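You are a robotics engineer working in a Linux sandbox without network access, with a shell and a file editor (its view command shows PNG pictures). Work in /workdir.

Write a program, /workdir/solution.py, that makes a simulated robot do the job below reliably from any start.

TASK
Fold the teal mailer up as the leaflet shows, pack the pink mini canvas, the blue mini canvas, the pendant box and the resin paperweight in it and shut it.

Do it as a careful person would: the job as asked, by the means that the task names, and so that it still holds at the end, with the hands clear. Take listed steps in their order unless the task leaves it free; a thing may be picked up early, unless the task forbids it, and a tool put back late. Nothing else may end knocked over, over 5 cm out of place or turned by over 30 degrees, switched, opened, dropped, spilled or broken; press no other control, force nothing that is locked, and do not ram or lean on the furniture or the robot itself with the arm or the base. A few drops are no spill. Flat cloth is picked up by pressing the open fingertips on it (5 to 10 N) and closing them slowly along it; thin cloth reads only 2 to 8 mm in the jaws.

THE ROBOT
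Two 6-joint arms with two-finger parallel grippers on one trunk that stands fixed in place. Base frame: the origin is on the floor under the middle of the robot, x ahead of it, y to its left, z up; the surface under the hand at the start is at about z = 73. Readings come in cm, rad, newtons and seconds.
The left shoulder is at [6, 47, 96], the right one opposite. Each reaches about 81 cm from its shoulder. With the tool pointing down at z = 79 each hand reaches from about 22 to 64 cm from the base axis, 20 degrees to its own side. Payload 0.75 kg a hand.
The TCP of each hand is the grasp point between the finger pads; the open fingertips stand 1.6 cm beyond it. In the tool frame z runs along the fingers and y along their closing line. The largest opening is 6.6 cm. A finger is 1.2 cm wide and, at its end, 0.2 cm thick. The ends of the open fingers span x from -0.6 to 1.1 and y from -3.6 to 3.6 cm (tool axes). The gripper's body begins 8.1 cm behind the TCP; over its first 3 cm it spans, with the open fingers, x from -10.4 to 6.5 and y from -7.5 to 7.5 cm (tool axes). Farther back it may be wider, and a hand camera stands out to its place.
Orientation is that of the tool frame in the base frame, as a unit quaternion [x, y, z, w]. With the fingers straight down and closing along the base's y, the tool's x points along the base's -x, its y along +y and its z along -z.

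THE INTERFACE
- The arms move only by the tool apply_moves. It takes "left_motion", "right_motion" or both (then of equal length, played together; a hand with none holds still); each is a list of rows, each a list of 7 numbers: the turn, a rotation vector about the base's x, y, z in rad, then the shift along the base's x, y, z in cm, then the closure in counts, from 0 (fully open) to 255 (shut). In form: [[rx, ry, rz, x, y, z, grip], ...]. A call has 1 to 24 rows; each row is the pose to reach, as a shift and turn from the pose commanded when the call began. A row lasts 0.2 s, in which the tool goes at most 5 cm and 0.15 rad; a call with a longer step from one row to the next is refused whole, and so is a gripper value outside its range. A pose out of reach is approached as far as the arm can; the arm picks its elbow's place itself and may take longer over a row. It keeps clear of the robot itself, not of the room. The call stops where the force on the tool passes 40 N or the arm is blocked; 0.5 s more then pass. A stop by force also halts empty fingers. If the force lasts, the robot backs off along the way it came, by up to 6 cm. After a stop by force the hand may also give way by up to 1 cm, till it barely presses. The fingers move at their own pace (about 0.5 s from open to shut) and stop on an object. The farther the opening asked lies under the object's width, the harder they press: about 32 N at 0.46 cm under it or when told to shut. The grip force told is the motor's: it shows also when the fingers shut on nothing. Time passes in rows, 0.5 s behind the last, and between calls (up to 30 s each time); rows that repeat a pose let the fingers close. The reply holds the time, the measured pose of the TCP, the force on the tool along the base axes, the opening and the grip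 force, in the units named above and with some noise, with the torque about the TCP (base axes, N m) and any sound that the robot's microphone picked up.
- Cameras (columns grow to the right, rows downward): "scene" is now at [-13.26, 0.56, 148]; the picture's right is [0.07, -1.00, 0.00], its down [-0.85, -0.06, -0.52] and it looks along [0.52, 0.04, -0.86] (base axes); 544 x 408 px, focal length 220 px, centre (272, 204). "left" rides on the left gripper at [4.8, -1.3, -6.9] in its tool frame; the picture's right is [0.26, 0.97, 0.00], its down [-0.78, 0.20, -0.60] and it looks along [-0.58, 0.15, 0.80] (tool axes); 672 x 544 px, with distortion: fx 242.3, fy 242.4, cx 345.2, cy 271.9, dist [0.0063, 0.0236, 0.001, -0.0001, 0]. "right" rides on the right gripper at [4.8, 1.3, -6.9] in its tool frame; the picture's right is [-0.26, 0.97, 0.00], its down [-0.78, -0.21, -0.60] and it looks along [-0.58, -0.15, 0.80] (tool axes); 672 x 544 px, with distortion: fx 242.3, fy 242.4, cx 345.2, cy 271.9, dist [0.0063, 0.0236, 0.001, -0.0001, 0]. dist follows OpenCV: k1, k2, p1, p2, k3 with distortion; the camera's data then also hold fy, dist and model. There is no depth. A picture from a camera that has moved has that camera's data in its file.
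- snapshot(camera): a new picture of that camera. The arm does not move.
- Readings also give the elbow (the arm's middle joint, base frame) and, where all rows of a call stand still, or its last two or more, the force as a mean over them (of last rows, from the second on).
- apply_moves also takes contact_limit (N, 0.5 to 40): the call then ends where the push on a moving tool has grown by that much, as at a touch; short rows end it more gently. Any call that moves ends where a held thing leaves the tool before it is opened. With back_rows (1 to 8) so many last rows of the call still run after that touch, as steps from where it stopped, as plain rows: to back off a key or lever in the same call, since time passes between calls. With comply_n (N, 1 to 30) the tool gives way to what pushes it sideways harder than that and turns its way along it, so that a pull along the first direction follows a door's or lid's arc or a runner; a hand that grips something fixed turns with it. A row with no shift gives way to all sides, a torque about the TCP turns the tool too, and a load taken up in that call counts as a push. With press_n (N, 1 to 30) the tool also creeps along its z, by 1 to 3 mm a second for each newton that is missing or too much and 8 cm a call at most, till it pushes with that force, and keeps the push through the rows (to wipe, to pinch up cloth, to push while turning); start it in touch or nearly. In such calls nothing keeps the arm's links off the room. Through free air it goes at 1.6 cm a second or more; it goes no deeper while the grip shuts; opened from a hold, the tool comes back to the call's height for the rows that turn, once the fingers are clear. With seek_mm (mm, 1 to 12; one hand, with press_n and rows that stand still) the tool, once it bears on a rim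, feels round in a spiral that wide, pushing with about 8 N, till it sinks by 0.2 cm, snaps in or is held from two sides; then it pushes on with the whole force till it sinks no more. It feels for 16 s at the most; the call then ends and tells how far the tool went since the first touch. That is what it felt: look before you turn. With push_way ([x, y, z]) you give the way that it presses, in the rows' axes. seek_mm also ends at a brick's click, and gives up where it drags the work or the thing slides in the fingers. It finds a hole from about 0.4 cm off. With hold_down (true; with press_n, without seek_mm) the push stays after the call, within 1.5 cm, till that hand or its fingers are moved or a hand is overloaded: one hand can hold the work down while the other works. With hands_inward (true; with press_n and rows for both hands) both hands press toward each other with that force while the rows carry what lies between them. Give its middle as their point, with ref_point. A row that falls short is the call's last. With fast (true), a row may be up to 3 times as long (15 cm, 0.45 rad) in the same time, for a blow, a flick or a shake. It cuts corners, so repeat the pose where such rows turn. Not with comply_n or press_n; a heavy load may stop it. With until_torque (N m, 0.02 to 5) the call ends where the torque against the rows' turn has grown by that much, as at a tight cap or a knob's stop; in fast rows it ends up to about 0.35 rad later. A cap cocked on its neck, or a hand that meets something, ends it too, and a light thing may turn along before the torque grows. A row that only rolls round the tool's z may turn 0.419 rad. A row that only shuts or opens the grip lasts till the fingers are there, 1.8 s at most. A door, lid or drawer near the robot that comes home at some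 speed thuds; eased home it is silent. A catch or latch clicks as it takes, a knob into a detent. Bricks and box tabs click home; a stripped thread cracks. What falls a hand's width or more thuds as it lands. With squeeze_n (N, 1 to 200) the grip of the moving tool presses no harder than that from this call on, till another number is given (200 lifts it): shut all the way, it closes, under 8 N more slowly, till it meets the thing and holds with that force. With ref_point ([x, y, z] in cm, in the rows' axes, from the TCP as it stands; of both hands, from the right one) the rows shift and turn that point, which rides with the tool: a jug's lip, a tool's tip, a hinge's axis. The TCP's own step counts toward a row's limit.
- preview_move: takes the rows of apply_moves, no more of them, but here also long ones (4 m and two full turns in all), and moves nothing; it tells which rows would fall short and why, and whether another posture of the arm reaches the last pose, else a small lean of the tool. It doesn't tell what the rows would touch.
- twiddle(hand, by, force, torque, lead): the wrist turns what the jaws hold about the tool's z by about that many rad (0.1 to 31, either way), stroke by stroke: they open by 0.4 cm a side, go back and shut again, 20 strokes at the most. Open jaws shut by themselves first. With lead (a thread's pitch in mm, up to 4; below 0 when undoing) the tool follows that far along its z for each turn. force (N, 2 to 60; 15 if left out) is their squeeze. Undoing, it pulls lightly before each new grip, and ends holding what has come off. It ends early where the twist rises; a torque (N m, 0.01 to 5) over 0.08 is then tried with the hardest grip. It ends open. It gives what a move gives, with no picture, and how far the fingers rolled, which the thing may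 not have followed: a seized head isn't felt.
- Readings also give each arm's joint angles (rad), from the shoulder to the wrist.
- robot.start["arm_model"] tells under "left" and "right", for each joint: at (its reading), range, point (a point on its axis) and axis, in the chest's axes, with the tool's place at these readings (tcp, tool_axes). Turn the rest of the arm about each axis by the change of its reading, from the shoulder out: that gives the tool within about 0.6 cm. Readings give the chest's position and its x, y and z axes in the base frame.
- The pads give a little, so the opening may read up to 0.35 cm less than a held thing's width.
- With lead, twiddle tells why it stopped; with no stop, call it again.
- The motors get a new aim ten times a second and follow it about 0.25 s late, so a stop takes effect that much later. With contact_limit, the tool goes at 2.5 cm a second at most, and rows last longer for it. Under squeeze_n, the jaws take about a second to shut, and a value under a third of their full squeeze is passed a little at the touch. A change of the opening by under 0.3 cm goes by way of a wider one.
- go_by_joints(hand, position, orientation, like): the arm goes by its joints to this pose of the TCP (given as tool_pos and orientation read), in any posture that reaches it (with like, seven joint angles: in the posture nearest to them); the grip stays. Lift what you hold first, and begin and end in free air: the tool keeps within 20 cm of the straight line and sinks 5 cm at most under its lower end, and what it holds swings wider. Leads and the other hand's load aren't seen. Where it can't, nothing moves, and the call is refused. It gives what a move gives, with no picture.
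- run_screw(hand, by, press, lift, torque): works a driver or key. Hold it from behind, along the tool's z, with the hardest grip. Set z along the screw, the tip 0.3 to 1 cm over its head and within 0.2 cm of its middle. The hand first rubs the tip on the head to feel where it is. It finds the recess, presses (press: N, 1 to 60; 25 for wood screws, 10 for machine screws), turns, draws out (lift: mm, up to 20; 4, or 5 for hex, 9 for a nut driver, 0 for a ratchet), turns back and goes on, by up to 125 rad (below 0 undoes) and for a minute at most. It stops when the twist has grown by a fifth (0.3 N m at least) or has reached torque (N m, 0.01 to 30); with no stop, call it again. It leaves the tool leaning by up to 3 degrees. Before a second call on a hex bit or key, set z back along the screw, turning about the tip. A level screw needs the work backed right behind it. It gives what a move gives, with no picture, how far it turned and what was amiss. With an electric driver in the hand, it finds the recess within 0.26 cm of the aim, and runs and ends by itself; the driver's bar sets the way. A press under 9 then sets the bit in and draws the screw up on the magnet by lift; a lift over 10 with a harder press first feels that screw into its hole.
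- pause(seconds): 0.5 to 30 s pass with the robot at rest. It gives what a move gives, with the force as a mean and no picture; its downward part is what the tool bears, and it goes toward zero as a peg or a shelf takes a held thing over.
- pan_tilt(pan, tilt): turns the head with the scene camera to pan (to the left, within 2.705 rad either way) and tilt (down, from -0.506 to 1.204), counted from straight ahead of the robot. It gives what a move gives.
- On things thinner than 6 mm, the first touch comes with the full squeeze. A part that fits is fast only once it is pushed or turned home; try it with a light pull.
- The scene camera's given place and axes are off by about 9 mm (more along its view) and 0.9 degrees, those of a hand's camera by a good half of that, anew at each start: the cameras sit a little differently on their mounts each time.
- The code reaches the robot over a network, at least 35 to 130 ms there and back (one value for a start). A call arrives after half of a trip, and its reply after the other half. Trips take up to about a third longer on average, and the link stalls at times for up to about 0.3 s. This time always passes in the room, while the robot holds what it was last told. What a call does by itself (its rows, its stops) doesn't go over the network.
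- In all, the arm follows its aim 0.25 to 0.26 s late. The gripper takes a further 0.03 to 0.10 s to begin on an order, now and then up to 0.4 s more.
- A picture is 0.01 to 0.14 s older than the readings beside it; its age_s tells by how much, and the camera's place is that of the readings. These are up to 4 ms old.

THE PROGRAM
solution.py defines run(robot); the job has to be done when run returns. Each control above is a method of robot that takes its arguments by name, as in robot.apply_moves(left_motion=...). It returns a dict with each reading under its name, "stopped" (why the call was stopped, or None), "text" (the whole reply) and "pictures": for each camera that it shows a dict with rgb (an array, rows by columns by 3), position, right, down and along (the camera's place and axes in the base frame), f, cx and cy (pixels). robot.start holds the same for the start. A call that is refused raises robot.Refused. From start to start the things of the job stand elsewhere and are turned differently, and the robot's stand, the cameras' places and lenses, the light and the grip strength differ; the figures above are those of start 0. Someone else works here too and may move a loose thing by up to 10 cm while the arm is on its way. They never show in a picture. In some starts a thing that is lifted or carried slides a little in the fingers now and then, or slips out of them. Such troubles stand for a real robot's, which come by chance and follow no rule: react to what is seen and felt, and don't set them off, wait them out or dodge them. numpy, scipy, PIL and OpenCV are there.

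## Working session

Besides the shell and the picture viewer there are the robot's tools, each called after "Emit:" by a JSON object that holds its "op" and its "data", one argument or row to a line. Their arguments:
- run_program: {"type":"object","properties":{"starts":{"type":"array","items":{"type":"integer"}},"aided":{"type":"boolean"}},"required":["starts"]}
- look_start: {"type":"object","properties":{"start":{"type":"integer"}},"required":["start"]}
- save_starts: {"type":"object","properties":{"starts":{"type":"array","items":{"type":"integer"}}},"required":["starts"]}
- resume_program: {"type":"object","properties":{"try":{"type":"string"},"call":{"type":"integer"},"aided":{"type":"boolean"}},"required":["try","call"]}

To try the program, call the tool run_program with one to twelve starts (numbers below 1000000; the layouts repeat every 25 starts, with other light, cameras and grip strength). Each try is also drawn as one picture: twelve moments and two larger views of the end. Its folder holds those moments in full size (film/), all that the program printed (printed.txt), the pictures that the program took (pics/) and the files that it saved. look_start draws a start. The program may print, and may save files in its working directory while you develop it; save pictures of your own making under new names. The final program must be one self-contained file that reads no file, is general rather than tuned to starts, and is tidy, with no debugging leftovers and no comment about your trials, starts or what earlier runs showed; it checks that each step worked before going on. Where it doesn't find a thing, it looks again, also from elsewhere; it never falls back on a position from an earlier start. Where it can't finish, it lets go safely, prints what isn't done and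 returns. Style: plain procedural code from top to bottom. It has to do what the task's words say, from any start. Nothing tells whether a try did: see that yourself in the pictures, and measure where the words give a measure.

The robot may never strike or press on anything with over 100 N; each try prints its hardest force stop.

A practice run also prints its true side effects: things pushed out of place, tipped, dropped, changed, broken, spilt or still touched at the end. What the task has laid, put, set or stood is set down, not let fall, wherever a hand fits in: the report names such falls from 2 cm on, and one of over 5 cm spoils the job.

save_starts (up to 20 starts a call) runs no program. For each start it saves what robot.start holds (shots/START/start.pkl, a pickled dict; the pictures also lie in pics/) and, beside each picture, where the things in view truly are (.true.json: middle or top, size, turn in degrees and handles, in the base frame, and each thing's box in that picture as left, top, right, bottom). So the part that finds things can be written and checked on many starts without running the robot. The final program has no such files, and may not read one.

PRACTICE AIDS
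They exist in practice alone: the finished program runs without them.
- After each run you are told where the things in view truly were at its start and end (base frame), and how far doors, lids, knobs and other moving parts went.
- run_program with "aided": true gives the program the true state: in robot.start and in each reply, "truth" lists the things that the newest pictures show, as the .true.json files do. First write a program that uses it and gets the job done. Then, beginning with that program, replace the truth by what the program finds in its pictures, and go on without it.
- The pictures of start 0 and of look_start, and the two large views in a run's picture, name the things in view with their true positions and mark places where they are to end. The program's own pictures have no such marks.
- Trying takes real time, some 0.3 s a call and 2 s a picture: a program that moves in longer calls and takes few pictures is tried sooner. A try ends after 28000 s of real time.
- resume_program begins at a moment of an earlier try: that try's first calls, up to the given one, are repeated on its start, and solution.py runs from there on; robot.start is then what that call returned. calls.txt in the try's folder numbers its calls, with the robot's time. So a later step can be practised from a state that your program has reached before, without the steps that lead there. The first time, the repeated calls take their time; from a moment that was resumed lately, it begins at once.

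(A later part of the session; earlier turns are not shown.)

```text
truly, at the start (base frame, cm): teal mailer middle [31.9, 33.9, 73.1], turned -112.0 degrees; pink mini canvas middle [43.3, 4.4, 74.9], turned -90.0 degrees; teal mailer inside top [32.3, 33.7, 73.3], turned -112.0 degrees; blue mini canvas middle [43.3, -3.8, 74.9], turned -97.0 degrees; pendant box middle [54.3, 3.6, 75.0], turned -100.0 degrees; resin paperweight middle [54.2, -4.6, 75.0], turned -94.0 degrees; teal mailer back wall middle [40.1, 30.5, 73.1], turned to -0.0 degrees (shut 90.0, open 0.0); teal mailer right outer wall middle [27.2, 22.0, 73.1], turned to -0.0 degrees (shut 90.0, open 0.0); teal mailer front wall middle [23.8, 37.1, 73.1], turned to 0.0 degrees (shut 90.0, open 0.0); teal mailer right back ear middle [35.4, 19.4, 73.1], turned to 0.0 degrees (shut 90.0, open 0.0); teal mailer right wall top middle [26.0, 19.0, 73.1], turned to 0.0 degrees (shut 90.0, open 0.0); teal mailer right front ear middle [19.4, 25.9, 73.1], turned to -0.0 degrees (shut 90.0, open 0.0); teal mailer left outer wall middle [36.7, 45.7, 73.1], turned to -0.0 degrees (shut 90.0, open 0.0); teal mailer lid middle [48.1, 27.3, 73.1], turned to -0.0 degrees (shut 90.0, open 0.0); teal mailer left back ear middle [44.5, 41.8, 73.1], turned to 0.0 degrees (shut 90.0, open 0.0); purple poured coaster middle [46.5, -40.5, 73.4], turned -86.0 degrees
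truly, at the end (base frame, cm): teal mailer middle [43.5, 37.3, 73.1], turned -63.0 degrees; pink mini canvas middle [42.0, 39.9, 74.1], turned -62.0 degrees; teal mailer inside top [43.9, 37.5, 73.3], turned -63.0 degrees; blue mini canvas middle [43.7, -5.3, 74.9], turned -94.0 degrees; pendant box middle [54.1, 2.8, 75.0], turned -96.0 degrees; resin paperweight middle [54.6, -5.3, 75.0], turned -90.0 degrees; purple poured coaster middle [53.4, -39.6, 73.4], turned -91.0 degrees; yellow poured coaster middle [66.7, -42.0, 73.4], turned -94.0 degrees; teal mailer left lid wing middle [44.0, 47.5, 85.0], turned to 85.0 degrees (shut 90.0, open 0.0); green poured coaster middle [78.5, -40.0, 73.4], turned -88.0 degrees; teal mailer tuck flap middle [50.8, 41.0, 92.8], turned to -1.2 degrees (shut 90.0, open 0.0); teal mailer left wall top middle [39.2, 45.8, 79.0], turned to 80.6 degrees (shut 90.0, open 0.0); teal mailer left outer wall middle [39.0, 46.1, 76.1], turned to 89.5 degrees (shut 90.0, open 0.0); teal mailer left inner wall middle [39.4, 45.4, 76.2], turned to 98.6 degrees (shut 90.0, open 0.0); teal mailer left front ear middle [36.1, 44.2, 76.1], turned to 89.5 degrees (shut 90.0, open 0.0); teal mailer lid middle [49.9, 40.5, 84.6], turned to -0.2 degrees (shut 90.0, open 0.0)
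truly, parts that move: teal mailer back wall turns from 90 (shut) to 0 (open) degrees: -0 at the start, -0.2 to 139.5 on the way, 83.7 at the end; teal mailer right outer wall turns from 90 (shut) to 0 (open) degrees: -0 at the start, -0 to 90.4 on the way, 89.5 at the end; teal mailer front wall turns from 90 (shut) to 0 (open) degrees: 0 at the start, 0 to 143.9 on the way, 86.4 at the end; teal mailer right back ear turns from 90 (shut) to 0 (open) degrees: 0 at the start, -16.3 to 135.4 on the way, 89.5 at the end; teal mailer right wall top turns from 90 (shut) to 0 (open) degrees: 0 at the start, -0.1 to 96.9 on the way, 81.1 at the end; teal mailer right front ear turns from 90 (shut) to 0 (open) degrees: -0 at the start, -17 to 128.2 on the way, 89.5 at the end; teal mailer left outer wall turns from 90 (shut) to 0 (open) degrees: -0 at the start, -0 to 90.4 on the way, 89.5 at the end; teal mailer lid turns from 90 (shut) to 0 (open) degrees: -0 at the start, -7.3 to 3.9 on the way, -0.2 at the end

start 8: the program ran to its end; ended at 1389 s after 711 calls; force stops 21, the hardest at 53 N; side effects: none; picture: runs/085_start8/film.png
truly, at the start (base frame, cm): teal mailer middle [54.8, 25.1, 73.1], turned 64.0 degrees; pink mini canvas middle [56.1, -27.2, 74.9], turned 101.0 degrees; teal mailer inside top [54.5, 25.3, 73.3], turned 64.0 degrees; blue mini canvas middle [54.6, -19.1, 74.9], turned 94.0 degrees; pendant box middle [45.2, -28.5, 75.0], turned 91.0 degrees; resin paperweight middle [43.7, -20.4, 75.0], turned 97.0 degrees; teal mailer left back ear middle [41.7, 18.1, 73.1], turned to 0.0 degrees (shut 90.0, open 0.0); teal mailer left lid wing middle [34.3, 23.2, 73.1], turned to 0.0 degrees (shut 90.0, open 0.0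); teal mailer left outer wall middle [49.2, 13.7, 73.1], turned to -0.0 degrees (shut 90.0, open 0.0); teal mailer left wall top middle [47.7, 10.8, 73.1], turned to 0.0 degrees (shut 90.0, open 0.0); teal mailer left inner wall middle [46.3, 7.9, 73.1], turned to 0.0 degrees (shut 90.0, open 0.0); teal mailer back wall middle [46.9, 29.0, 73.1], turned to -0.0 degrees (shut 90.0, open 0.0); teal mailer lid middle [39.2, 32.9, 73.1], turned to -0.0 degrees (shut 90.0, open 0.0); teal mailer tuck flap middle [31.8, 36.6, 73.1], turned to -0.0 degrees (shut 90.0, open 0.0); teal mailer left front ear middle [57.2, 10.4, 73.1], turned to -0.0 degrees (shut 90.0, open 0.0); teal mailer front wall middle [62.7, 21.2, 73.1], turned to 0.0 degrees (shut 90.0, open 0.0)
truly, at the end (base frame, cm): teal mailer lid middle [43.3, 29.8, 81.9], turned to 57.5 degrees (shut 90.0, open 0.0); teal mailer back wall middle [46.0, 34.0, 76.1], turned to 91.3 degrees (shut 90.0, open 0.0); teal mailer right lid wing middle [50.0, 24.0, 80.2], turned to 88.1 degrees (shut 90.0, open 0.0); teal mailer right wall top middle [50.8, 23.9, 79.0], turned to 80.8 degrees (shut 90.0, open 0.0); teal mailer right outer wall middle [51.1, 23.7, 76.1], turned to 89.6 degrees (shut 90.0, open 0.0); teal mailer left lid wing middle [35.3, 33.6, 80.2], turned to 88.1 degrees (shut 90.0, open 0.0); teal mailer left wall top middle [34.9, 34.3, 79.0], turned to 79.9 degrees (shut 90.0, open 0.0); teal mailer tuck flap middle [39.3, 23.6, 84.4], turned to 41.5 degrees (shut 90.0, open 0.0); teal mailer front wall middle [39.7, 24.2, 76.0], turned to 91.3 degrees (shut 90.0, open 0.0); teal mailer left outer wall middle [34.6, 34.5, 76.1], turned to 89.6 degrees (shut 90.0, open 0.0); order board middle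 [49.7, -23.9, 73.5], turned 97.0 degrees; purple poured coaster middle [56.5, -55.5, 73.4], turned -86.0 degrees; mailer leaflet middle [86.0, 13.3, 86.3], turned -96.0 degrees
truly, parts that move: teal mailer left back ear turns from 90 (shut) to 0 (open) degrees: 0 at the start, -1.1 to 138.9 on the way, 89.5 at the end; teal mailer left lid wing turns from 90 (shut) to 0 (open) degrees: 0 at the start, -1.8 to 142.6 on the way, 88.1 at the end; teal mailer left outer wall turns from 90 (shut) to 0 (open) degrees: -0 at the start, -0.4 to 90.4 on the way, 89.6 at the end; teal mailer left wall top turns from 90 (shut) to 0 (open) degrees: 0 at the start, -0.1 to 92.1 on the way, 79.9 at the end; teal mailer left inner wall turns from 90 (shut) to 0 (open) degrees: 0 at the start, 0 to 110.7 on the way, 99.3 at the end; teal mailer back wall turns from 90 (shut) to 0 (open) degrees: -0 at the start, -0.9 to 140.5 on the way, 91.3 at the end; teal mailer lid turns from 90 (shut) to 0 (open) degrees: -0 at the start, -6.8 to 87.1 on the way, 57.5 at the end; teal mailer tuck flap turns from 90 (shut) to 0 (open) degrees: -0 at the start, -3.2 to 95.9 on the way, 41.5 at the end

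start 9: the program ran to its end; ended at 1185 s after 592 calls; force stops 0; side effects: none; picture: runs/085_start9/film.png
truly, at the start (base frame, cm): teal mailer middle [46.4, 37.0, 73.1], turned 45.0 degrees; pink mini canvas middle [38.6, -11.9, 74.9], turned -43.0 degrees; teal mailer inside top [46.1, 37.2, 73.3], turned 45.0 degrees; blue mini canvas middle [44.6, -17.5, 74.9], turned -50.0 degrees; pendant box middle [46.5, -4.3, 75.0], turned -53.0 degrees; resin paperweight middle [52.5, -10.0, 75.0], turned -47.0 degrees; order board middle [45.7, -10.7, 73.5], turned -47.0 degrees; teal mailer left outer wall middle [37.4, 27.9, 73.1], turned to -0.0 degrees (shut 90.0, open 0.0); teal mailer front wall middle [52.6, 30.8, 73.1], turned to 0.0 degrees (shut 90.0, open 0.0); teal mailer left front ear middle [44.0, 22.3, 73.1], turned to -0.0 degrees (shut 90.0, open 0.0); teal mailer left wall top middle [35.2, 25.6, 73.1], turned to 0.0 degrees (shut 90.0, open 0.0); teal mailer back wall middle [40.2, 43.2, 73.1], turned to -0.0 degrees (shut 90.0, open 0.0); teal mailer left back ear middle [31.7, 34.5, 73.1], turned to 0.0 degrees (shut 90.0, open 0.0); teal mailer left inner wall middle [32.9, 23.4, 73.1], turned to 0.0 degrees (shut 90.0, open 0.0); teal mailer right outer wall middle [55.4, 46.0, 73.1], turned to -0.0 degrees (shut 90.0, open 0.0); teal mailer right front ear middle [61.1, 39.4, 73.1], turned to -0.0 degrees (shut 90.0, open 0.0)
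truly, at the end (base frame, cm): teal mailer middle [44.1, 36.4, 73.1], turned -65.0 degrees; pink mini canvas middle [43.5, 39.3, 74.1], turned 115.0 degrees; teal mailer inside top [44.5, 36.6, 73.3], turned -65.0 degrees; blue mini canvas middle [44.6, -17.5, 74.9], turned -50.0 degrees; pendant box middle [46.5, -4.3, 75.0], turned -53.0 degrees; resin paperweight middle [52.5, -10.0, 75.0], turned -47.0 degrees; purple poured coaster middle [46.7, -40.5, 73.4], turned -86.0 degrees; yellow poured coaster middle [62.5, -41.5, 73.4], turned -97.0 degrees; teal mailer left lid wing middle [44.8, 48.2, 84.9], turned to 33.7 degrees (shut 90.0, open 0.0); order board middle [45.7, -10.7, 73.5], turned -47.0 degrees; teal mailer tuck flap middle [50.7, 39.4, 92.9], turned to -0.8 degrees (shut 90.0, open 0.0); teal mailer left wall top middle [40.1, 45.1, 79.0], turned to 84.3 degrees (shut 90.0, open 0.0); green poured coaster middle [78.5, -40.0, 73.4], turned -88.0 degrees; teal mailer left outer wall middle [40.0, 45.4, 76.1], turned to 89.5 degrees (shut 90.0, open 0.0); teal mailer left front ear middle [37.0, 43.6, 76.0], turned to 89.5 degrees (shut 90.0, open 0.0); teal mailer left inner wall middle [40.3, 44.7, 76.2], turned to 94.9 degrees (shut 90.0, open 0.0)
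truly, parts that move: teal mailer left outer wall turns from 90 (shut) to 0 (open) degrees: -0 at the start, -0 to 90.4 on the way, 89.5 at the end; teal mailer front wall turns from 90 (shut) to 0 (open) degrees: 0 at the start, 0 to 142 on the way, 87.5 at the end; teal mailer left front ear turns from 90 (shut) to 0 (open) degrees: -0 at the start, -12 to 126.4 on the way, 89.5 at the end; teal mailer left wall top turns from 90 (shut) to 0 (open) degrees: 0 at the start, 0 to 96.4 on the way, 84.3 at the end; teal mailer back wall turns from 90 (shut) to 0 (open) degrees: -0 at the start, -0.5 to 142.6 on the way, 85.6 at the end; teal mailer left back ear turns from 90 (shut) to 0 (open) degrees: 0 at the start, -1.1 to 137.7 on the way, 89.5 at the end; teal mailer left inner wall turns from 90 (shut) to 0 (open) degrees: 0 at the start, 0 to 110.1 on the way, 94.9 at the end; teal mailer right outer wall turns from 90 (shut) to 0 (open) degrees: -0 at the start, -0 to 90.4 on the way, 89.6 at the end

start 10: the program ran to its end; ended at 1272 s after 644 calls; force stops 4, the hardest at 46 N; side effects: none; picture: runs/085_start10/film.png
truly, at the start (base frame, cm): teal mailer middle [32.7, 32.3, 73.1], turned -107.0 degrees; pink mini canvas middle [39.3, -6.4, 74.9], turned -64.0 degrees; teal mailer inside top [33.1, 32.2, 73.3], turned -107.0 degrees; blue mini canvas middle [42.8, -13.8, 74.9], turned -71.0 degrees; pendant box middle [49.5, -2.3, 75.0], turned -74.0 degrees; resin paperweight middle [53.0, -9.7, 75.0], turned -68.0 degrees; teal mailer back wall middle [41.2, 29.8, 73.1], turned to -0.0 degrees (shut 90.0, open 0.0); teal mailer right back ear middle [37.6, 18.2, 73.1], turned to 0.0 degrees (shut 90.0, open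 0.0); teal mailer lid middle [49.4, 27.3, 73.1], turned to -0.0 degrees (shut 90.0, open 0.0); teal mailer right outer wall middle [29.1, 20.1, 73.1], turned to -0.0 degrees (shut 90.0, open 0.0); teal mailer right lid wing middle [46.4, 16.9, 73.1], turned to 0.0 degrees (shut 90.0, open 0.0); teal mailer right wall top middle [28.1, 17.0, 73.1], turned to 0.0 degrees (shut 90.0, open 0.0); teal mailer right inner wall middle [27.2, 13.9, 73.1], turned to 0.0 degrees (shut 90.0, open 0.0); teal mailer left back ear middle [44.5, 41.4, 73.1], turned to 0.0 degrees (shut 90.0, open 0.0); teal mailer front wall middle [24.3, 34.8, 73.1], turned to 0.0 degrees (shut 90.0, open 0.0); teal mailer right front ear middle [20.9, 23.2, 73.1], turned to -0.0 degrees (shut 90.0, open 0.0)
truly, at the end (base frame, cm): teal mailer middle [44.7, 35.2, 73.1], turned -64.0 degrees; pink mini canvas middle [42.0, 36.7, 74.1], turned 116.0 degrees; teal mailer inside top [45.1, 35.3, 73.3], turned -64.0 degrees; blue mini canvas middle [42.8, -13.8, 74.9], turned -71.0 degrees; pendant box middle [49.5, -2.3, 75.0], turned -74.0 degrees; resin paperweight middle [53.0, -9.7, 75.0], turned -68.0 degrees; purple poured coaster middle [40.7, -40.6, 73.4], turned -86.0 degrees; yellow poured coaster middle [57.5, -41.5, 73.4], turned -97.0 degrees; teal mailer left lid wing middle [45.1, 45.4, 85.0], turned to 79.7 degrees (shut 90.0, open 0.0); order board middle [46.4, -7.9, 73.5], turned -68.0 degrees; teal mailer left wall top middle [40.6, 43.7, 79.0], turned to 81.5 degrees (shut 90.0, open 0.0); teal mailer tuck flap middle [51.6, 38.5, 92.9], turned to 0.0 degrees (shut 90.0, open 0.0); green poured coaster middle [73.5, -40.0, 73.4], turned -88.0 degrees; teal mailer left outer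 wall middle [40.5, 44.0, 76.1], turned to 89.5 degrees (shut 90.0, open 0.0); teal mailer left front ear middle [37.5, 42.2, 76.1], turned to 89.5 degrees (shut 90.0, open 0.0); teal mailer left inner wall middle [40.8, 43.4, 76.2], turned to 97.7 degrees (shut 90.0, open 0.0)
truly, parts that move: teal mailer back wall turns from 90 (shut) to 0 (open) degrees: -0 at the start, -0.9 to 142.5 on the way, 85.7 at the end; teal mailer right back ear turns from 90 (shut) to 0 (open) degrees: 0 at the start, -16.4 to 136.8 on the way, 89.5 at the end; teal mailer lid turns from 90 (shut) to 0 (open) degrees: -0 at the start, -2.2 to 2.6 on the way, -0.7 at the end; teal mailer right outer wall turns from 90 (shut) to 0 (open) degrees: -0 at the start, -0.3 to 90.4 on the way, 89.6 at the end; teal mailer right lid wing turns from 90 (shut) to 0 (open) degrees: 0 at the start, -0.9 to 141.7 on the way, 84.3 at the end; teal mailer right wall top turns from 90 (shut) to 0 (open) degrees: 0 at the start, -0.1 to 92.7 on the way, 80.5 at the end; teal mailer right inner wall turns from 90 (shut) to 0 (open) degrees: 0 at the start, -0.1 to 111 on the way, 98.7 at the end; teal mailer left back ear turns from 90 (shut) to 0 (open) degrees: 0 at the start, -1.1 to 139 on the way, 89.5 at the end

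start 12: the program ran to its end; ended at 1163 s after 579 calls; force stops 1, the hardest at 42 N; side effects: none; picture: runs/085_start12/film.png
truly, at the start (base frame, cm): teal mailer middle [50.0, 30.6, 73.1], turned 2.0 degrees; pink mini canvas middle [47.3, -5.0, 74.9], turned -96.0 degrees; teal mailer inside top [50.0, 31.0, 73.3], turned 2.0 degrees; blue mini canvas middle [46.3, -13.1, 74.9], turned -103.0 degrees; pendant box middle [58.1, -6.9, 75.0], turned -106.0 degrees; resin paperweight middle [57.2, -15.0, 75.0], turned -100.0 degrees; teal mailer left outer wall middle [37.2, 30.3, 73.1], turned to -0.0 degrees (shut 90.0, open 0.0); teal mailer left wall top middle [34.0, 30.2, 73.1], turned to 0.0 degrees (shut 90.0, open 0.0); teal mailer left front ear middle [38.1, 21.6, 73.1], turned to -0.0 degrees (shut 90.0, open 0.0); teal mailer left inner wall middle [30.8, 30.1, 73.1], turned to 0.0 degrees (shut 90.0, open 0.0); teal mailer left back ear middle [37.6, 39.0, 73.1], turned to 0.0 degrees (shut 90.0, open 0.0); teal mailer front wall middle [50.2, 21.9, 73.1], turned to 0.0 degrees (shut 90.0, open 0.0); teal mailer back wall middle [49.7, 39.4, 73.1], turned to -0.0 degrees (shut 90.0, open 0.0); teal mailer left lid wing middle [38.7, 47.9, 73.1], turned to 0.0 degrees (shut 90.0, open 0.0); teal mailer lid middle [49.5, 48.1, 73.1], turned to -0.0 degrees (shut 90.0, open 0.0); teal mailer right outer wall middle [62.7, 31.0, 73.1], turned to -0.0 degrees (shut 90.0, open 0.0)
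truly, at the end (base frame, cm): teal mailer middle [44.1, 35.4, 73.1], turned -31.0 degrees; teal mailer left wall top middle [35.9, 40.3, 78.9], turned to 94.6 degrees (shut 90.0, open 0.0); teal mailer left outer wall middle [35.6, 40.5, 76.1], turned to 89.6 degrees (shut 90.0, open 0.0); teal mailer left inner wall middle [36.2, 40.1, 76.0], turned to 85.4 degrees (shut 90.0, open 0.0); purple poured coaster middle [51.5, -45.5, 73.4], turned -86.0 degrees; teal mailer back wall middle [47.1, 40.4, 76.1], turned to 91.3 degrees (shut 90.0, open 0.0); teal mailer lid middle [44.1, 35.4, 78.8], turned to 90.7 degrees (shut 90.0, open 0.0); teal mailer tuck flap middle [41.2, 30.5, 76.0], turned to 88.9 degrees (shut 90.0, open 0.0); teal mailer front wall middle [41.0, 30.3, 76.0], turned to 89.1 degrees (shut 90.0, open 0.0)
truly, parts that move: teal mailer left outer wall turns from 90 (shut) to 0 (open) degrees: -0 at the start, -0.3 to 90.4 on the way, 89.6 at the end; teal mailer left wall top turns from 90 (shut) to 0 (open) degrees: 0 at the start, -0.1 to 96 on the way, 94.6 at the end; teal mailer left front ear turns from 90 (shut) to 0 (open) degrees: -0 at the start, -14.1 to 127.8 on the way, 89.5 at the end; teal mailer left inner wall turns from 90 (shut) to 0 (open) degrees: 0 at the start, 0 to 110.4 on the way, 85.4 at the end; teal mailer left back ear turns from 90 (shut) to 0 (open) degrees: 0 at the start, -3.2 to 136.9 on the way, 89.5 at the end; teal mailer front wall turns from 90 (shut) to 0 (open) degrees: 0 at the start, 0 to 143 on the way, 89.1 at the end; teal mailer back wall turns from 90 (shut) to 0 (open) degrees: -0 at the start, -0.4 to 142.7 on the way, 91.3 at the end; teal mailer left lid wing turns from 90 (shut) to 0 (open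) degrees: 0 at the start, -0.9 to 139.2 on the way, 88.2 at the end

start 13: the program ran to its end; ended at 1366 s after 741 calls; force stops 20, the hardest at 55 N; side effects: none; picture: runs/085_start13/film.png
truly, at the start (base frame, cm): teal mailer middle [39.2, 25.2, 73.1], turned -83.0 degrees; pink mini canvas middle [58.2, -30.1, 74.9], turned 59.0 degrees; teal mailer inside top [39.6, 25.2, 73.3], turned -83.0 degrees; blue mini canvas middle [62.5, -23.1, 74.9], turned 52.0 degrees; pendant box middle [49.2, -23.7, 75.0], turned 49.0 degrees; resin paperweight middle [53.6, -16.7, 75.0], turned 55.0 degrees; teal mailer right front ear middle [32.0, 12.2, 73.1], turned to -0.0 degrees (shut 90.0, open 0.0); teal mailer right wall top middle [41.0, 9.3, 73.1], turned to 0.0 degrees (shut 90.0, open 0.0); teal mailer right outer wall middle [40.7, 12.5, 73.1], turned to -0.0 degrees (shut 90.0, open 0.0); teal mailer right inner wall middle [41.4, 6.1, 73.1], turned to 0.0 degrees (shut 90.0, open 0.0); teal mailer front wall middle [30.5, 24.2, 73.1], turned to 0.0 degrees (shut 90.0, open 0.0); order board middle [55.6, -23.3, 73.5], turned 55.0 degrees; teal mailer right back ear middle [49.2, 14.1, 73.1], turned to 0.0 degrees (shut 90.0, open 0.0); teal mailer back wall middle [48.0, 26.2, 73.1], turned to -0.0 degrees (shut 90.0, open 0.0); teal mailer right lid wing middle [57.9, 16.4, 73.1], turned to 0.0 degrees (shut 90.0, open 0.0); teal mailer left front ear middle [29.2, 36.2, 73.1], turned to -0.0 degrees (shut 90.0, open 0.0)
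truly, at the end (base frame, cm): teal mailer middle [42.1, 26.1, 73.1], turned -38.0 degrees; pink mini canvas middle [40.0, 29.7, 74.1], turned -44.0 degrees; blue mini canvas middle [44.1, 23.6, 74.1], turned -38.0 degrees; teal mailer lid middle [42.7, 26.8, 82.0], turned to 56.1 degrees (shut 90.0, open 0.0); teal mailer back wall middle [45.7, 30.6, 76.1], turned to 91.3 degrees (shut 90.0, open 0.0); teal mailer right lid wing middle [48.8, 20.4, 80.3], turned to 88.0 degrees (shut 90.0, open 0.0); teal mailer right wall top middle [49.6, 20.2, 79.0], turned to 81.2 degrees (shut 90.0, open 0.0); teal mailer right outer wall middle [49.9, 20.0, 76.1], turned to 89.6 degrees (shut 90.0, open 0.0); teal mailer tuck flap middle [38.1, 21.0, 85.5], turned to 24.8 degrees (shut 90.0, open 0.0); teal mailer left lid wing middle [35.0, 31.2, 80.3], turned to 88.0 degrees (shut 90.0, open 0.0); teal mailer front wall middle [38.5, 21.5, 76.0], turned to 91.3 degrees (shut 90.0, open 0.0); teal mailer left wall top middle [34.6, 31.9, 79.0], turned to 85.8 degrees (shut 90.0, open 0.0); teal mailer left outer wall middle [34.3, 32.1, 76.1], turned to 89.5 degrees (shut 90.0, open 0.0); mailer leaflet middle [81.2, 20.3, 86.3], turned -90.0 degrees; purple poured coaster middle [51.5, -55.5, 73.4], turned -86.0 degrees
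truly, parts that move: teal mailer right front ear turns from 90 (shut) to 0 (open) degrees: -0 at the start, -18.3 to 132.5 on the way, 89.5 at the end; teal mailer right wall top turns from 90 (shut) to 0 (open) degrees: 0 at the start, -0.2 to 91.6 on the way, 81.2 at the end; teal mailer right outer wall turns from 90 (shut) to 0 (open) degrees: -0 at the start, -0.2 to 90.4 on the way, 89.6 at the end; teal mailer right inner wall turns from 90 (shut) to 0 (open) degrees: 0 at the start, -0.1 to 110.2 on the way, 98 at the end; teal mailer front wall turns from 90 (shut) to 0 (open) degrees: 0 at the start, 0 to 144.4 on the way, 91.3 at the end; teal mailer right back ear turns from 90 (shut) to 0 (open) degrees: 0 at the start, -16.2 to 133.2 on the way, 89.5 at the end; teal mailer back wall turns from 90 (shut) to 0 (open) degrees: -0 at the start, -0.8 to 141.6 on the way, 91.3 at the end; teal mailer right lid wing turns from 90 (shut) to 0 (open) degrees: 0 at the start, -2.1 to 142.8 on the way, 88 at the end

start 14: the program ran to its end; ended at 1160 s after 588 calls; force stops 3, the hardest at 49 N; side effects: none; picture: runs/085_start14/film.png
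truly, at the start (base frame, cm): teal mailer middle [38.6, 31.0, 73.1], turned -27.0 degrees; pink mini canvas middle [28.1, -7.0, 74.9], turned -15.0 degrees; teal mailer inside top [38.8, 31.3, 73.3], turned -27.0 degrees; blue mini canvas middle [36.0, -9.1, 74.9], turned -22.0 degrees; pendant box middle [31.6, 3.4, 75.0], turned -25.0 degrees; resin paperweight middle [39.5, 1.3, 75.0], turned -19.0 degrees; order board middle [33.8, -2.6, 73.5], turned -19.0 degrees; teal mailer left outer wall middle [27.3, 36.8, 73.1], turned to -0.0 degrees (shut 90.0, open 0.0); teal mailer back wall middle [42.6, 38.8, 73.1], turned to -0.0 degrees (shut 90.0, open 0.0); teal mailer front wall middle [34.6, 23.2, 73.1], turned to 0.0 degrees (shut 90.0, open 0.0); teal mailer left wall top middle [24.4, 38.3, 73.1], turned to -0.0 degrees (shut 90.0, open 0.0); teal mailer left back ear middle [31.8, 44.2, 73.1], turned to 0.0 degrees (shut 90.0, open 0.0); teal mailer left front ear middle [23.9, 28.8, 73.1], turned to -0.0 degrees (shut 90.0, open 0.0); teal mailer left inner wall middle [21.6, 39.7, 73.1], turned to 0.0 degrees (shut 90.0, open 0.0); teal mailer right outer wall middle [50.0, 25.2, 73.1], turned to -0.0 degrees (shut 90.0, open 0.0); teal mailer lid middle [46.6, 46.5, 73.1], turned to -0.0 degrees (shut 90.0, open 0.0)
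truly, at the end (base frame, cm): teal mailer middle [43.8, 36.2, 73.1], turned -65.0 degrees; pink mini canvas middle [42.4, 39.1, 74.1], turned 116.0 degrees; teal mailer inside top [44.2, 36.4, 73.3], turned -65.0 degrees; blue mini canvas middle [32.8, 12.4, 74.7], turned -24.0 degrees; pendant box middle [31.6, 3.4, 75.0], turned -25.0 degrees; resin paperweight middle [39.5, 1.3, 75.0], turned -19.0 degrees; order board middle [33.8, -2.6, 73.5], turned -19.0 degrees; teal mailer front wall middle [38.3, 33.7, 76.0], turned to 87.2 degrees (shut 90.0, open 0.0); teal mailer back wall middle [49.4, 38.8, 76.1], turned to 84.6 degrees (shut 90.0, open 0.0); teal mailer lid middle [50.3, 39.2, 84.6], turned to -0.9 degrees (shut 90.0, open 0.0); teal mailer left inner wall middle [40.0, 44.5, 76.2], turned to 99.0 degrees (shut 90.0, open 0.0); teal mailer left wall top middle [39.9, 44.9, 79.0], turned to 80.2 degrees (shut 90.0, open 0.0); teal mailer tuck flap middle [51.1, 39.6, 92.9], turned to -1.2 degrees (shut 90.0, open 0.0); teal mailer left lid wing middle [44.6, 46.4, 85.0], turned to 83.6 degrees (shut 90.0, open 0.0); purple poured coaster middle [46.5, -50.5, 73.4], turned -86.0 degrees; mailer leaflet middle [78.1, 28.9, 86.3], turned -91.0 degrees
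truly, parts that move: teal mailer left outer wall turns from 90 (shut) to 0 (open) degrees: -0 at the start, -0 to 90.5 on the way, 89.6 at the end; teal mailer back wall turns from 90 (shut) to 0 (open) degrees: -0 at the start, -0.2 to 139.7 on the way, 84.6 at the end; teal mailer front wall turns from 90 (shut) to 0 (open) degrees: 0 at the start, 0 to 140.5 on the way, 87.2 at the end; teal mailer left wall top turns from 90 (shut) to 0 (open) degrees: -0 at the start, -0.1 to 92.4 on the way, 80.2 at the end; teal mailer left back ear turns from 90 (shut) to 0 (open) degrees: 0 at the start, -3.4 to 131.3 on the way, 89.5 at the end; teal mailer left front ear turns from 90 (shut) to 0 (open) degrees: -0 at the start, -8.7 to 133 on the way, 89.5 at the end; teal mailer left inner wall turns from 90 (shut) to 0 (open) degrees: 0 at the start, -0.1 to 108.3 on the way, 99 at the end; teal mailer right outer wall turns from 90 (shut) to 0 (open) degrees: -0 at the start, -0 to 90.8 on the way, 89.6 at the end

start 20: the program ran to its end; ended at 1323 s after 715 calls; force stops 4, the hardest at 44 N; side effects: none; picture: runs/085_start20/film.png
truly, at the start (base frame, cm): teal mailer middle [26.7, 26.3, 73.1], turned -113.0 degrees; pink mini canvas middle [50.8, -12.8, 74.9], turned 160.0 degrees; teal mailer inside top [27.0, 26.1, 73.3], turned -113.0 degrees; blue mini canvas middle [43.1, -9.9, 74.9], turned 153.0 degrees; pendant box middle [46.3, -22.8, 75.0], turned 150.0 degrees; resin paperweight middle [38.6, -20.0, 75.0], turned 156.0 degrees; teal mailer back wall middle [34.7, 22.8, 73.1], turned to -0.0 degrees (shut 90.0, open 0.0); teal mailer lid middle [42.7, 19.4, 73.1], turned to -0.0 degrees (shut 90.0, open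 0.0); teal mailer right back ear middle [29.8, 11.7, 73.1], turned to 0.0 degrees (shut 90.0, open 0.0); teal mailer right lid wing middle [38.5, 9.4, 73.1], turned to 0.0 degrees (shut 90.0, open 0.0); teal mailer left back ear middle [39.4, 34.0, 73.1], turned to 0.0 degrees (shut 90.0, open 0.0); teal mailer left lid wing middle [47.1, 29.3, 73.1], turned to 0.0 degrees (shut 90.0, open 0.0); teal mailer tuck flap middle [50.3, 16.1, 73.1], turned to -0.0 degrees (shut 90.0, open 0.0); teal mailer right outer wall middle [21.6, 14.6, 73.1], turned to -0.0 degrees (shut 90.0, open 0.0); teal mailer right wall top middle [20.3, 11.6, 73.1], turned to 0.0 degrees (shut 90.0, open 0.0); teal mailer left outer wall middle [31.7, 38.0, 73.1], turned to -0.0 degrees (shut 90.0, open 0.0)
truly, at the end (base frame, cm): teal mailer middle [38.7, 24.5, 73.1], turned -27.0 degrees; pink mini canvas middle [36.0, 27.8, 74.1], turned -26.0 degrees; teal mailer inside top [38.9, 24.9, 73.3], turned -27.0 degrees; blue mini canvas middle [42.5, 24.6, 74.1], turned -24.0 degrees; pendant box middle [36.6, 27.8, 75.8], turned -115.0 degrees; resin paperweight middle [42.8, 25.0, 75.8], turned -55.0 degrees; teal mailer tuck flap middle [39.2, 25.4, 91.1], turned to 57.1 degrees (shut 90.0, open 0.0); teal mailer left lid wing middle [31.7, 30.8, 84.3], turned to 78.0 degrees (shut 90.0, open 0.0); teal mailer lid middle [40.8, 28.6, 84.6], turned to 10.7 degrees (shut 90.0, open 0.0); teal mailer right lid wing middle [47.7, 22.7, 84.2], turned to 85.6 degrees (shut 90.0, open 0.0); teal mailer left wall top middle [30.2, 28.8, 78.9], turned to 94.9 degrees (shut 90.0, open 0.0); teal mailer left inner wall middle [30.5, 28.6, 76.0], turned to 85.3 degrees (shut 90.0, open 0.0);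 teal mailer left outer wall middle [29.9, 28.9, 76.1], turned to 89.6 degrees (shut 90.0, open 0.0); teal mailer left front ear middle [28.7, 25.7, 76.0], turned to 89.5 degrees (shut 90.0, open 0.0); teal mailer front wall middle [36.0, 19.1, 76.0], turned to 87.4 degrees (shut 90.0, open 0.0); teal mailer right wall top middle [47.2, 20.2, 79.0], turned to 78.3 degrees (shut 90.0, open 0.0)
truly, parts that move: teal mailer back wall turns from 90 (shut) to 0 (open) degrees: -0 at the start, -0.1 to 139.1 on the way, 91.3 at the end; teal mailer lid turns from 90 (shut) to 0 (open) degrees: -0 at the start, -13.3 to 29.1 on the way, 10.7 at the end; teal mailer right back ear turns from 90 (shut) to 0 (open) degrees: 0 at the start, -13.8 to 135.8 on the way, 89.5 at the end; teal mailer right lid wing turns from 90 (shut) to 0 (open) degrees: 0 at the start, -0.9 to 143.7 on the way, 85.6 at the end; teal mailer left back ear turns from 90 (shut) to 0 (open) degrees: 0 at the start, -2.4 to 131.8 on the way, 89.5 at the end; teal mailer left lid wing turns from 90 (shut) to 0 (open) degrees: 0 at the start, -2.5 to 133.9 on the way, 78 at the end; teal mailer tuck flap turns from 90 (shut) to 0 (open) degrees: -0 at the start, -12 to 114.8 on the way, 57.1 at the end; teal mailer right outer wall turns from 90 (shut) to 0 (open) degrees: -0 at the start, -0 to 90.5 on the way, 89.6 at the end

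start 21: the program ran to its end; ended at 1257 s after 665 calls; force stops 2, the hardest at 40 N; side effects: none; picture: runs/085_start21/film.png
truly, at the start (base frame, cm): teal mailer middle [37.3, 27.9, 73.1], turned -140.0 degrees; pink mini canvas middle [31.6, -11.1, 74.9], turned -97.0 degrees; teal mailer inside top [37.5, 27.6, 73.3], turned -140.0 degrees; blue mini canvas middle [30.6, -19.2, 74.9], turned -104.0 degrees; pendant box middle [42.4, -13.2, 75.0], turned -107.0 degrees; resin paperweight middle [41.4, -21.3, 75.0], turned -101.0 degrees; order board middle [36.8, -16.2, 73.5], turned -101.0 degrees; teal mailer right back ear middle [33.6, 13.5, 73.1], turned to 0.0 degrees (shut 90.0, open 0.0); teal mailer right outer wall middle [27.5, 19.7, 73.1], turned to -0.0 degrees (shut 90.0, open 0.0); teal mailer right wall top middle [25.1, 17.6, 73.1], turned to 0.0 degrees (shut 90.0, open 0.0); teal mailer right lid wing middle [40.3, 7.5, 73.1], turned to 0.0 degrees (shut 90.0, open 0.0); teal mailer right inner wall middle [22.6, 15.6, 73.1], turned to 0.0 degrees (shut 90.0, open 0.0); teal mailer back wall middle [43.0, 21.2, 73.1], turned to -0.0 degrees (shut 90.0, open 0.0); teal mailer lid middle [48.5, 14.6, 73.1], turned to -0.0 degrees (shut 90.0, open 0.0); teal mailer right front ear middle [22.4, 26.8, 73.1], turned to -0.0 degrees (shut 90.0, open 0.0); teal mailer front wall middle [31.6, 34.6, 73.1], turned to 0.0 degrees (shut 90.0, open 0.0)
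truly, at the end (base frame, cm): teal mailer middle [46.6, 37.5, 73.1], turned -32.0 degrees; pink mini canvas middle [43.1, 38.5, 74.1], turned -34.0 degrees; teal mailer inside top [46.8, 37.9, 73.3], turned -32.0 degrees; blue mini canvas middle [49.0, 34.9, 74.1], turned -32.0 degrees; pendant box middle [43.5, 38.8, 75.8], turned -36.0 degrees; resin paperweight middle [49.1, 35.6, 75.8], turned 49.0 degrees; teal mailer tuck flap middle [43.2, 32.1, 85.4], turned to 28.3 degrees (shut 90.0, open 0.0); teal mailer lid middle [47.1, 38.3, 82.1], turned to 55.5 degrees (shut 90.0, open 0.0); teal mailer left lid wing middle [39.0, 41.9, 80.4], turned to 88.0 degrees (shut 90.0, open 0.0); teal mailer left wall top middle [38.5, 42.6, 79.0], turned to 86.3 degrees (shut 90.0, open 0.0); teal mailer left inner wall middle [38.8, 42.4, 76.1], turned to 93.0 degrees (shut 90.0, open 0.0); teal mailer left outer wall middle [38.2, 42.8, 76.1], turned to 89.5 degrees (shut 90.0, open 0.0); teal mailer left front ear middle [36.7, 39.6, 76.1], turned to 89.5 degrees (shut 90.0, open 0.0); teal mailer front wall middle [43.3, 32.4, 76.0], turned to 85.9 degrees (shut 90.0, open 0.0); teal mailer back wall middle [49.7, 42.5, 76.1], turned to 91.3 degrees (shut 90.0, open 0.0); teal mailer right wall top middle [54.6, 32.5, 79.0], turned to 80.5 degrees (shut 90.0, open 0.0)
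truly, parts that move: teal mailer right back ear turns from 90 (shut) to 0 (open) degrees: 0 at the start, -17.3 to 138.1 on the way, 89.5 at the end; teal mailer right outer wall turns from 90 (shut) to 0 (open) degrees: -0 at the start, -0 to 90.4 on the way, 89.6 at the end; teal mailer right wall top turns from 90 (shut) to 0 (open) degrees: 0 at the start, -0.1 to 88.8 on the way, 80.5 at the end; teal mailer right lid wing turns from 90 (shut) to 0 (open) degrees: 0 at the start, -2.5 to 142.5 on the way, 88 at the end; teal mailer right inner wall turns from 90 (shut) to 0 (open) degrees: 0 at the start, 0 to 110.4 on the way, 98.7 at the end; teal mailer back wall turns from 90 (shut) to 0 (open) degrees: -0 at the start, -0.3 to 142 on the way, 91.3 at the end; teal mailer lid turns from 90 (shut) to 0 (open) degrees: -0 at the start, -6.7 to 87.5 on the way, 55.5 at the end; teal mailer right front ear turns from 90 (shut) to 0 (open) degrees: -0 at the start, -13.1 to 130.1 on the way, 89.5 at the end
```

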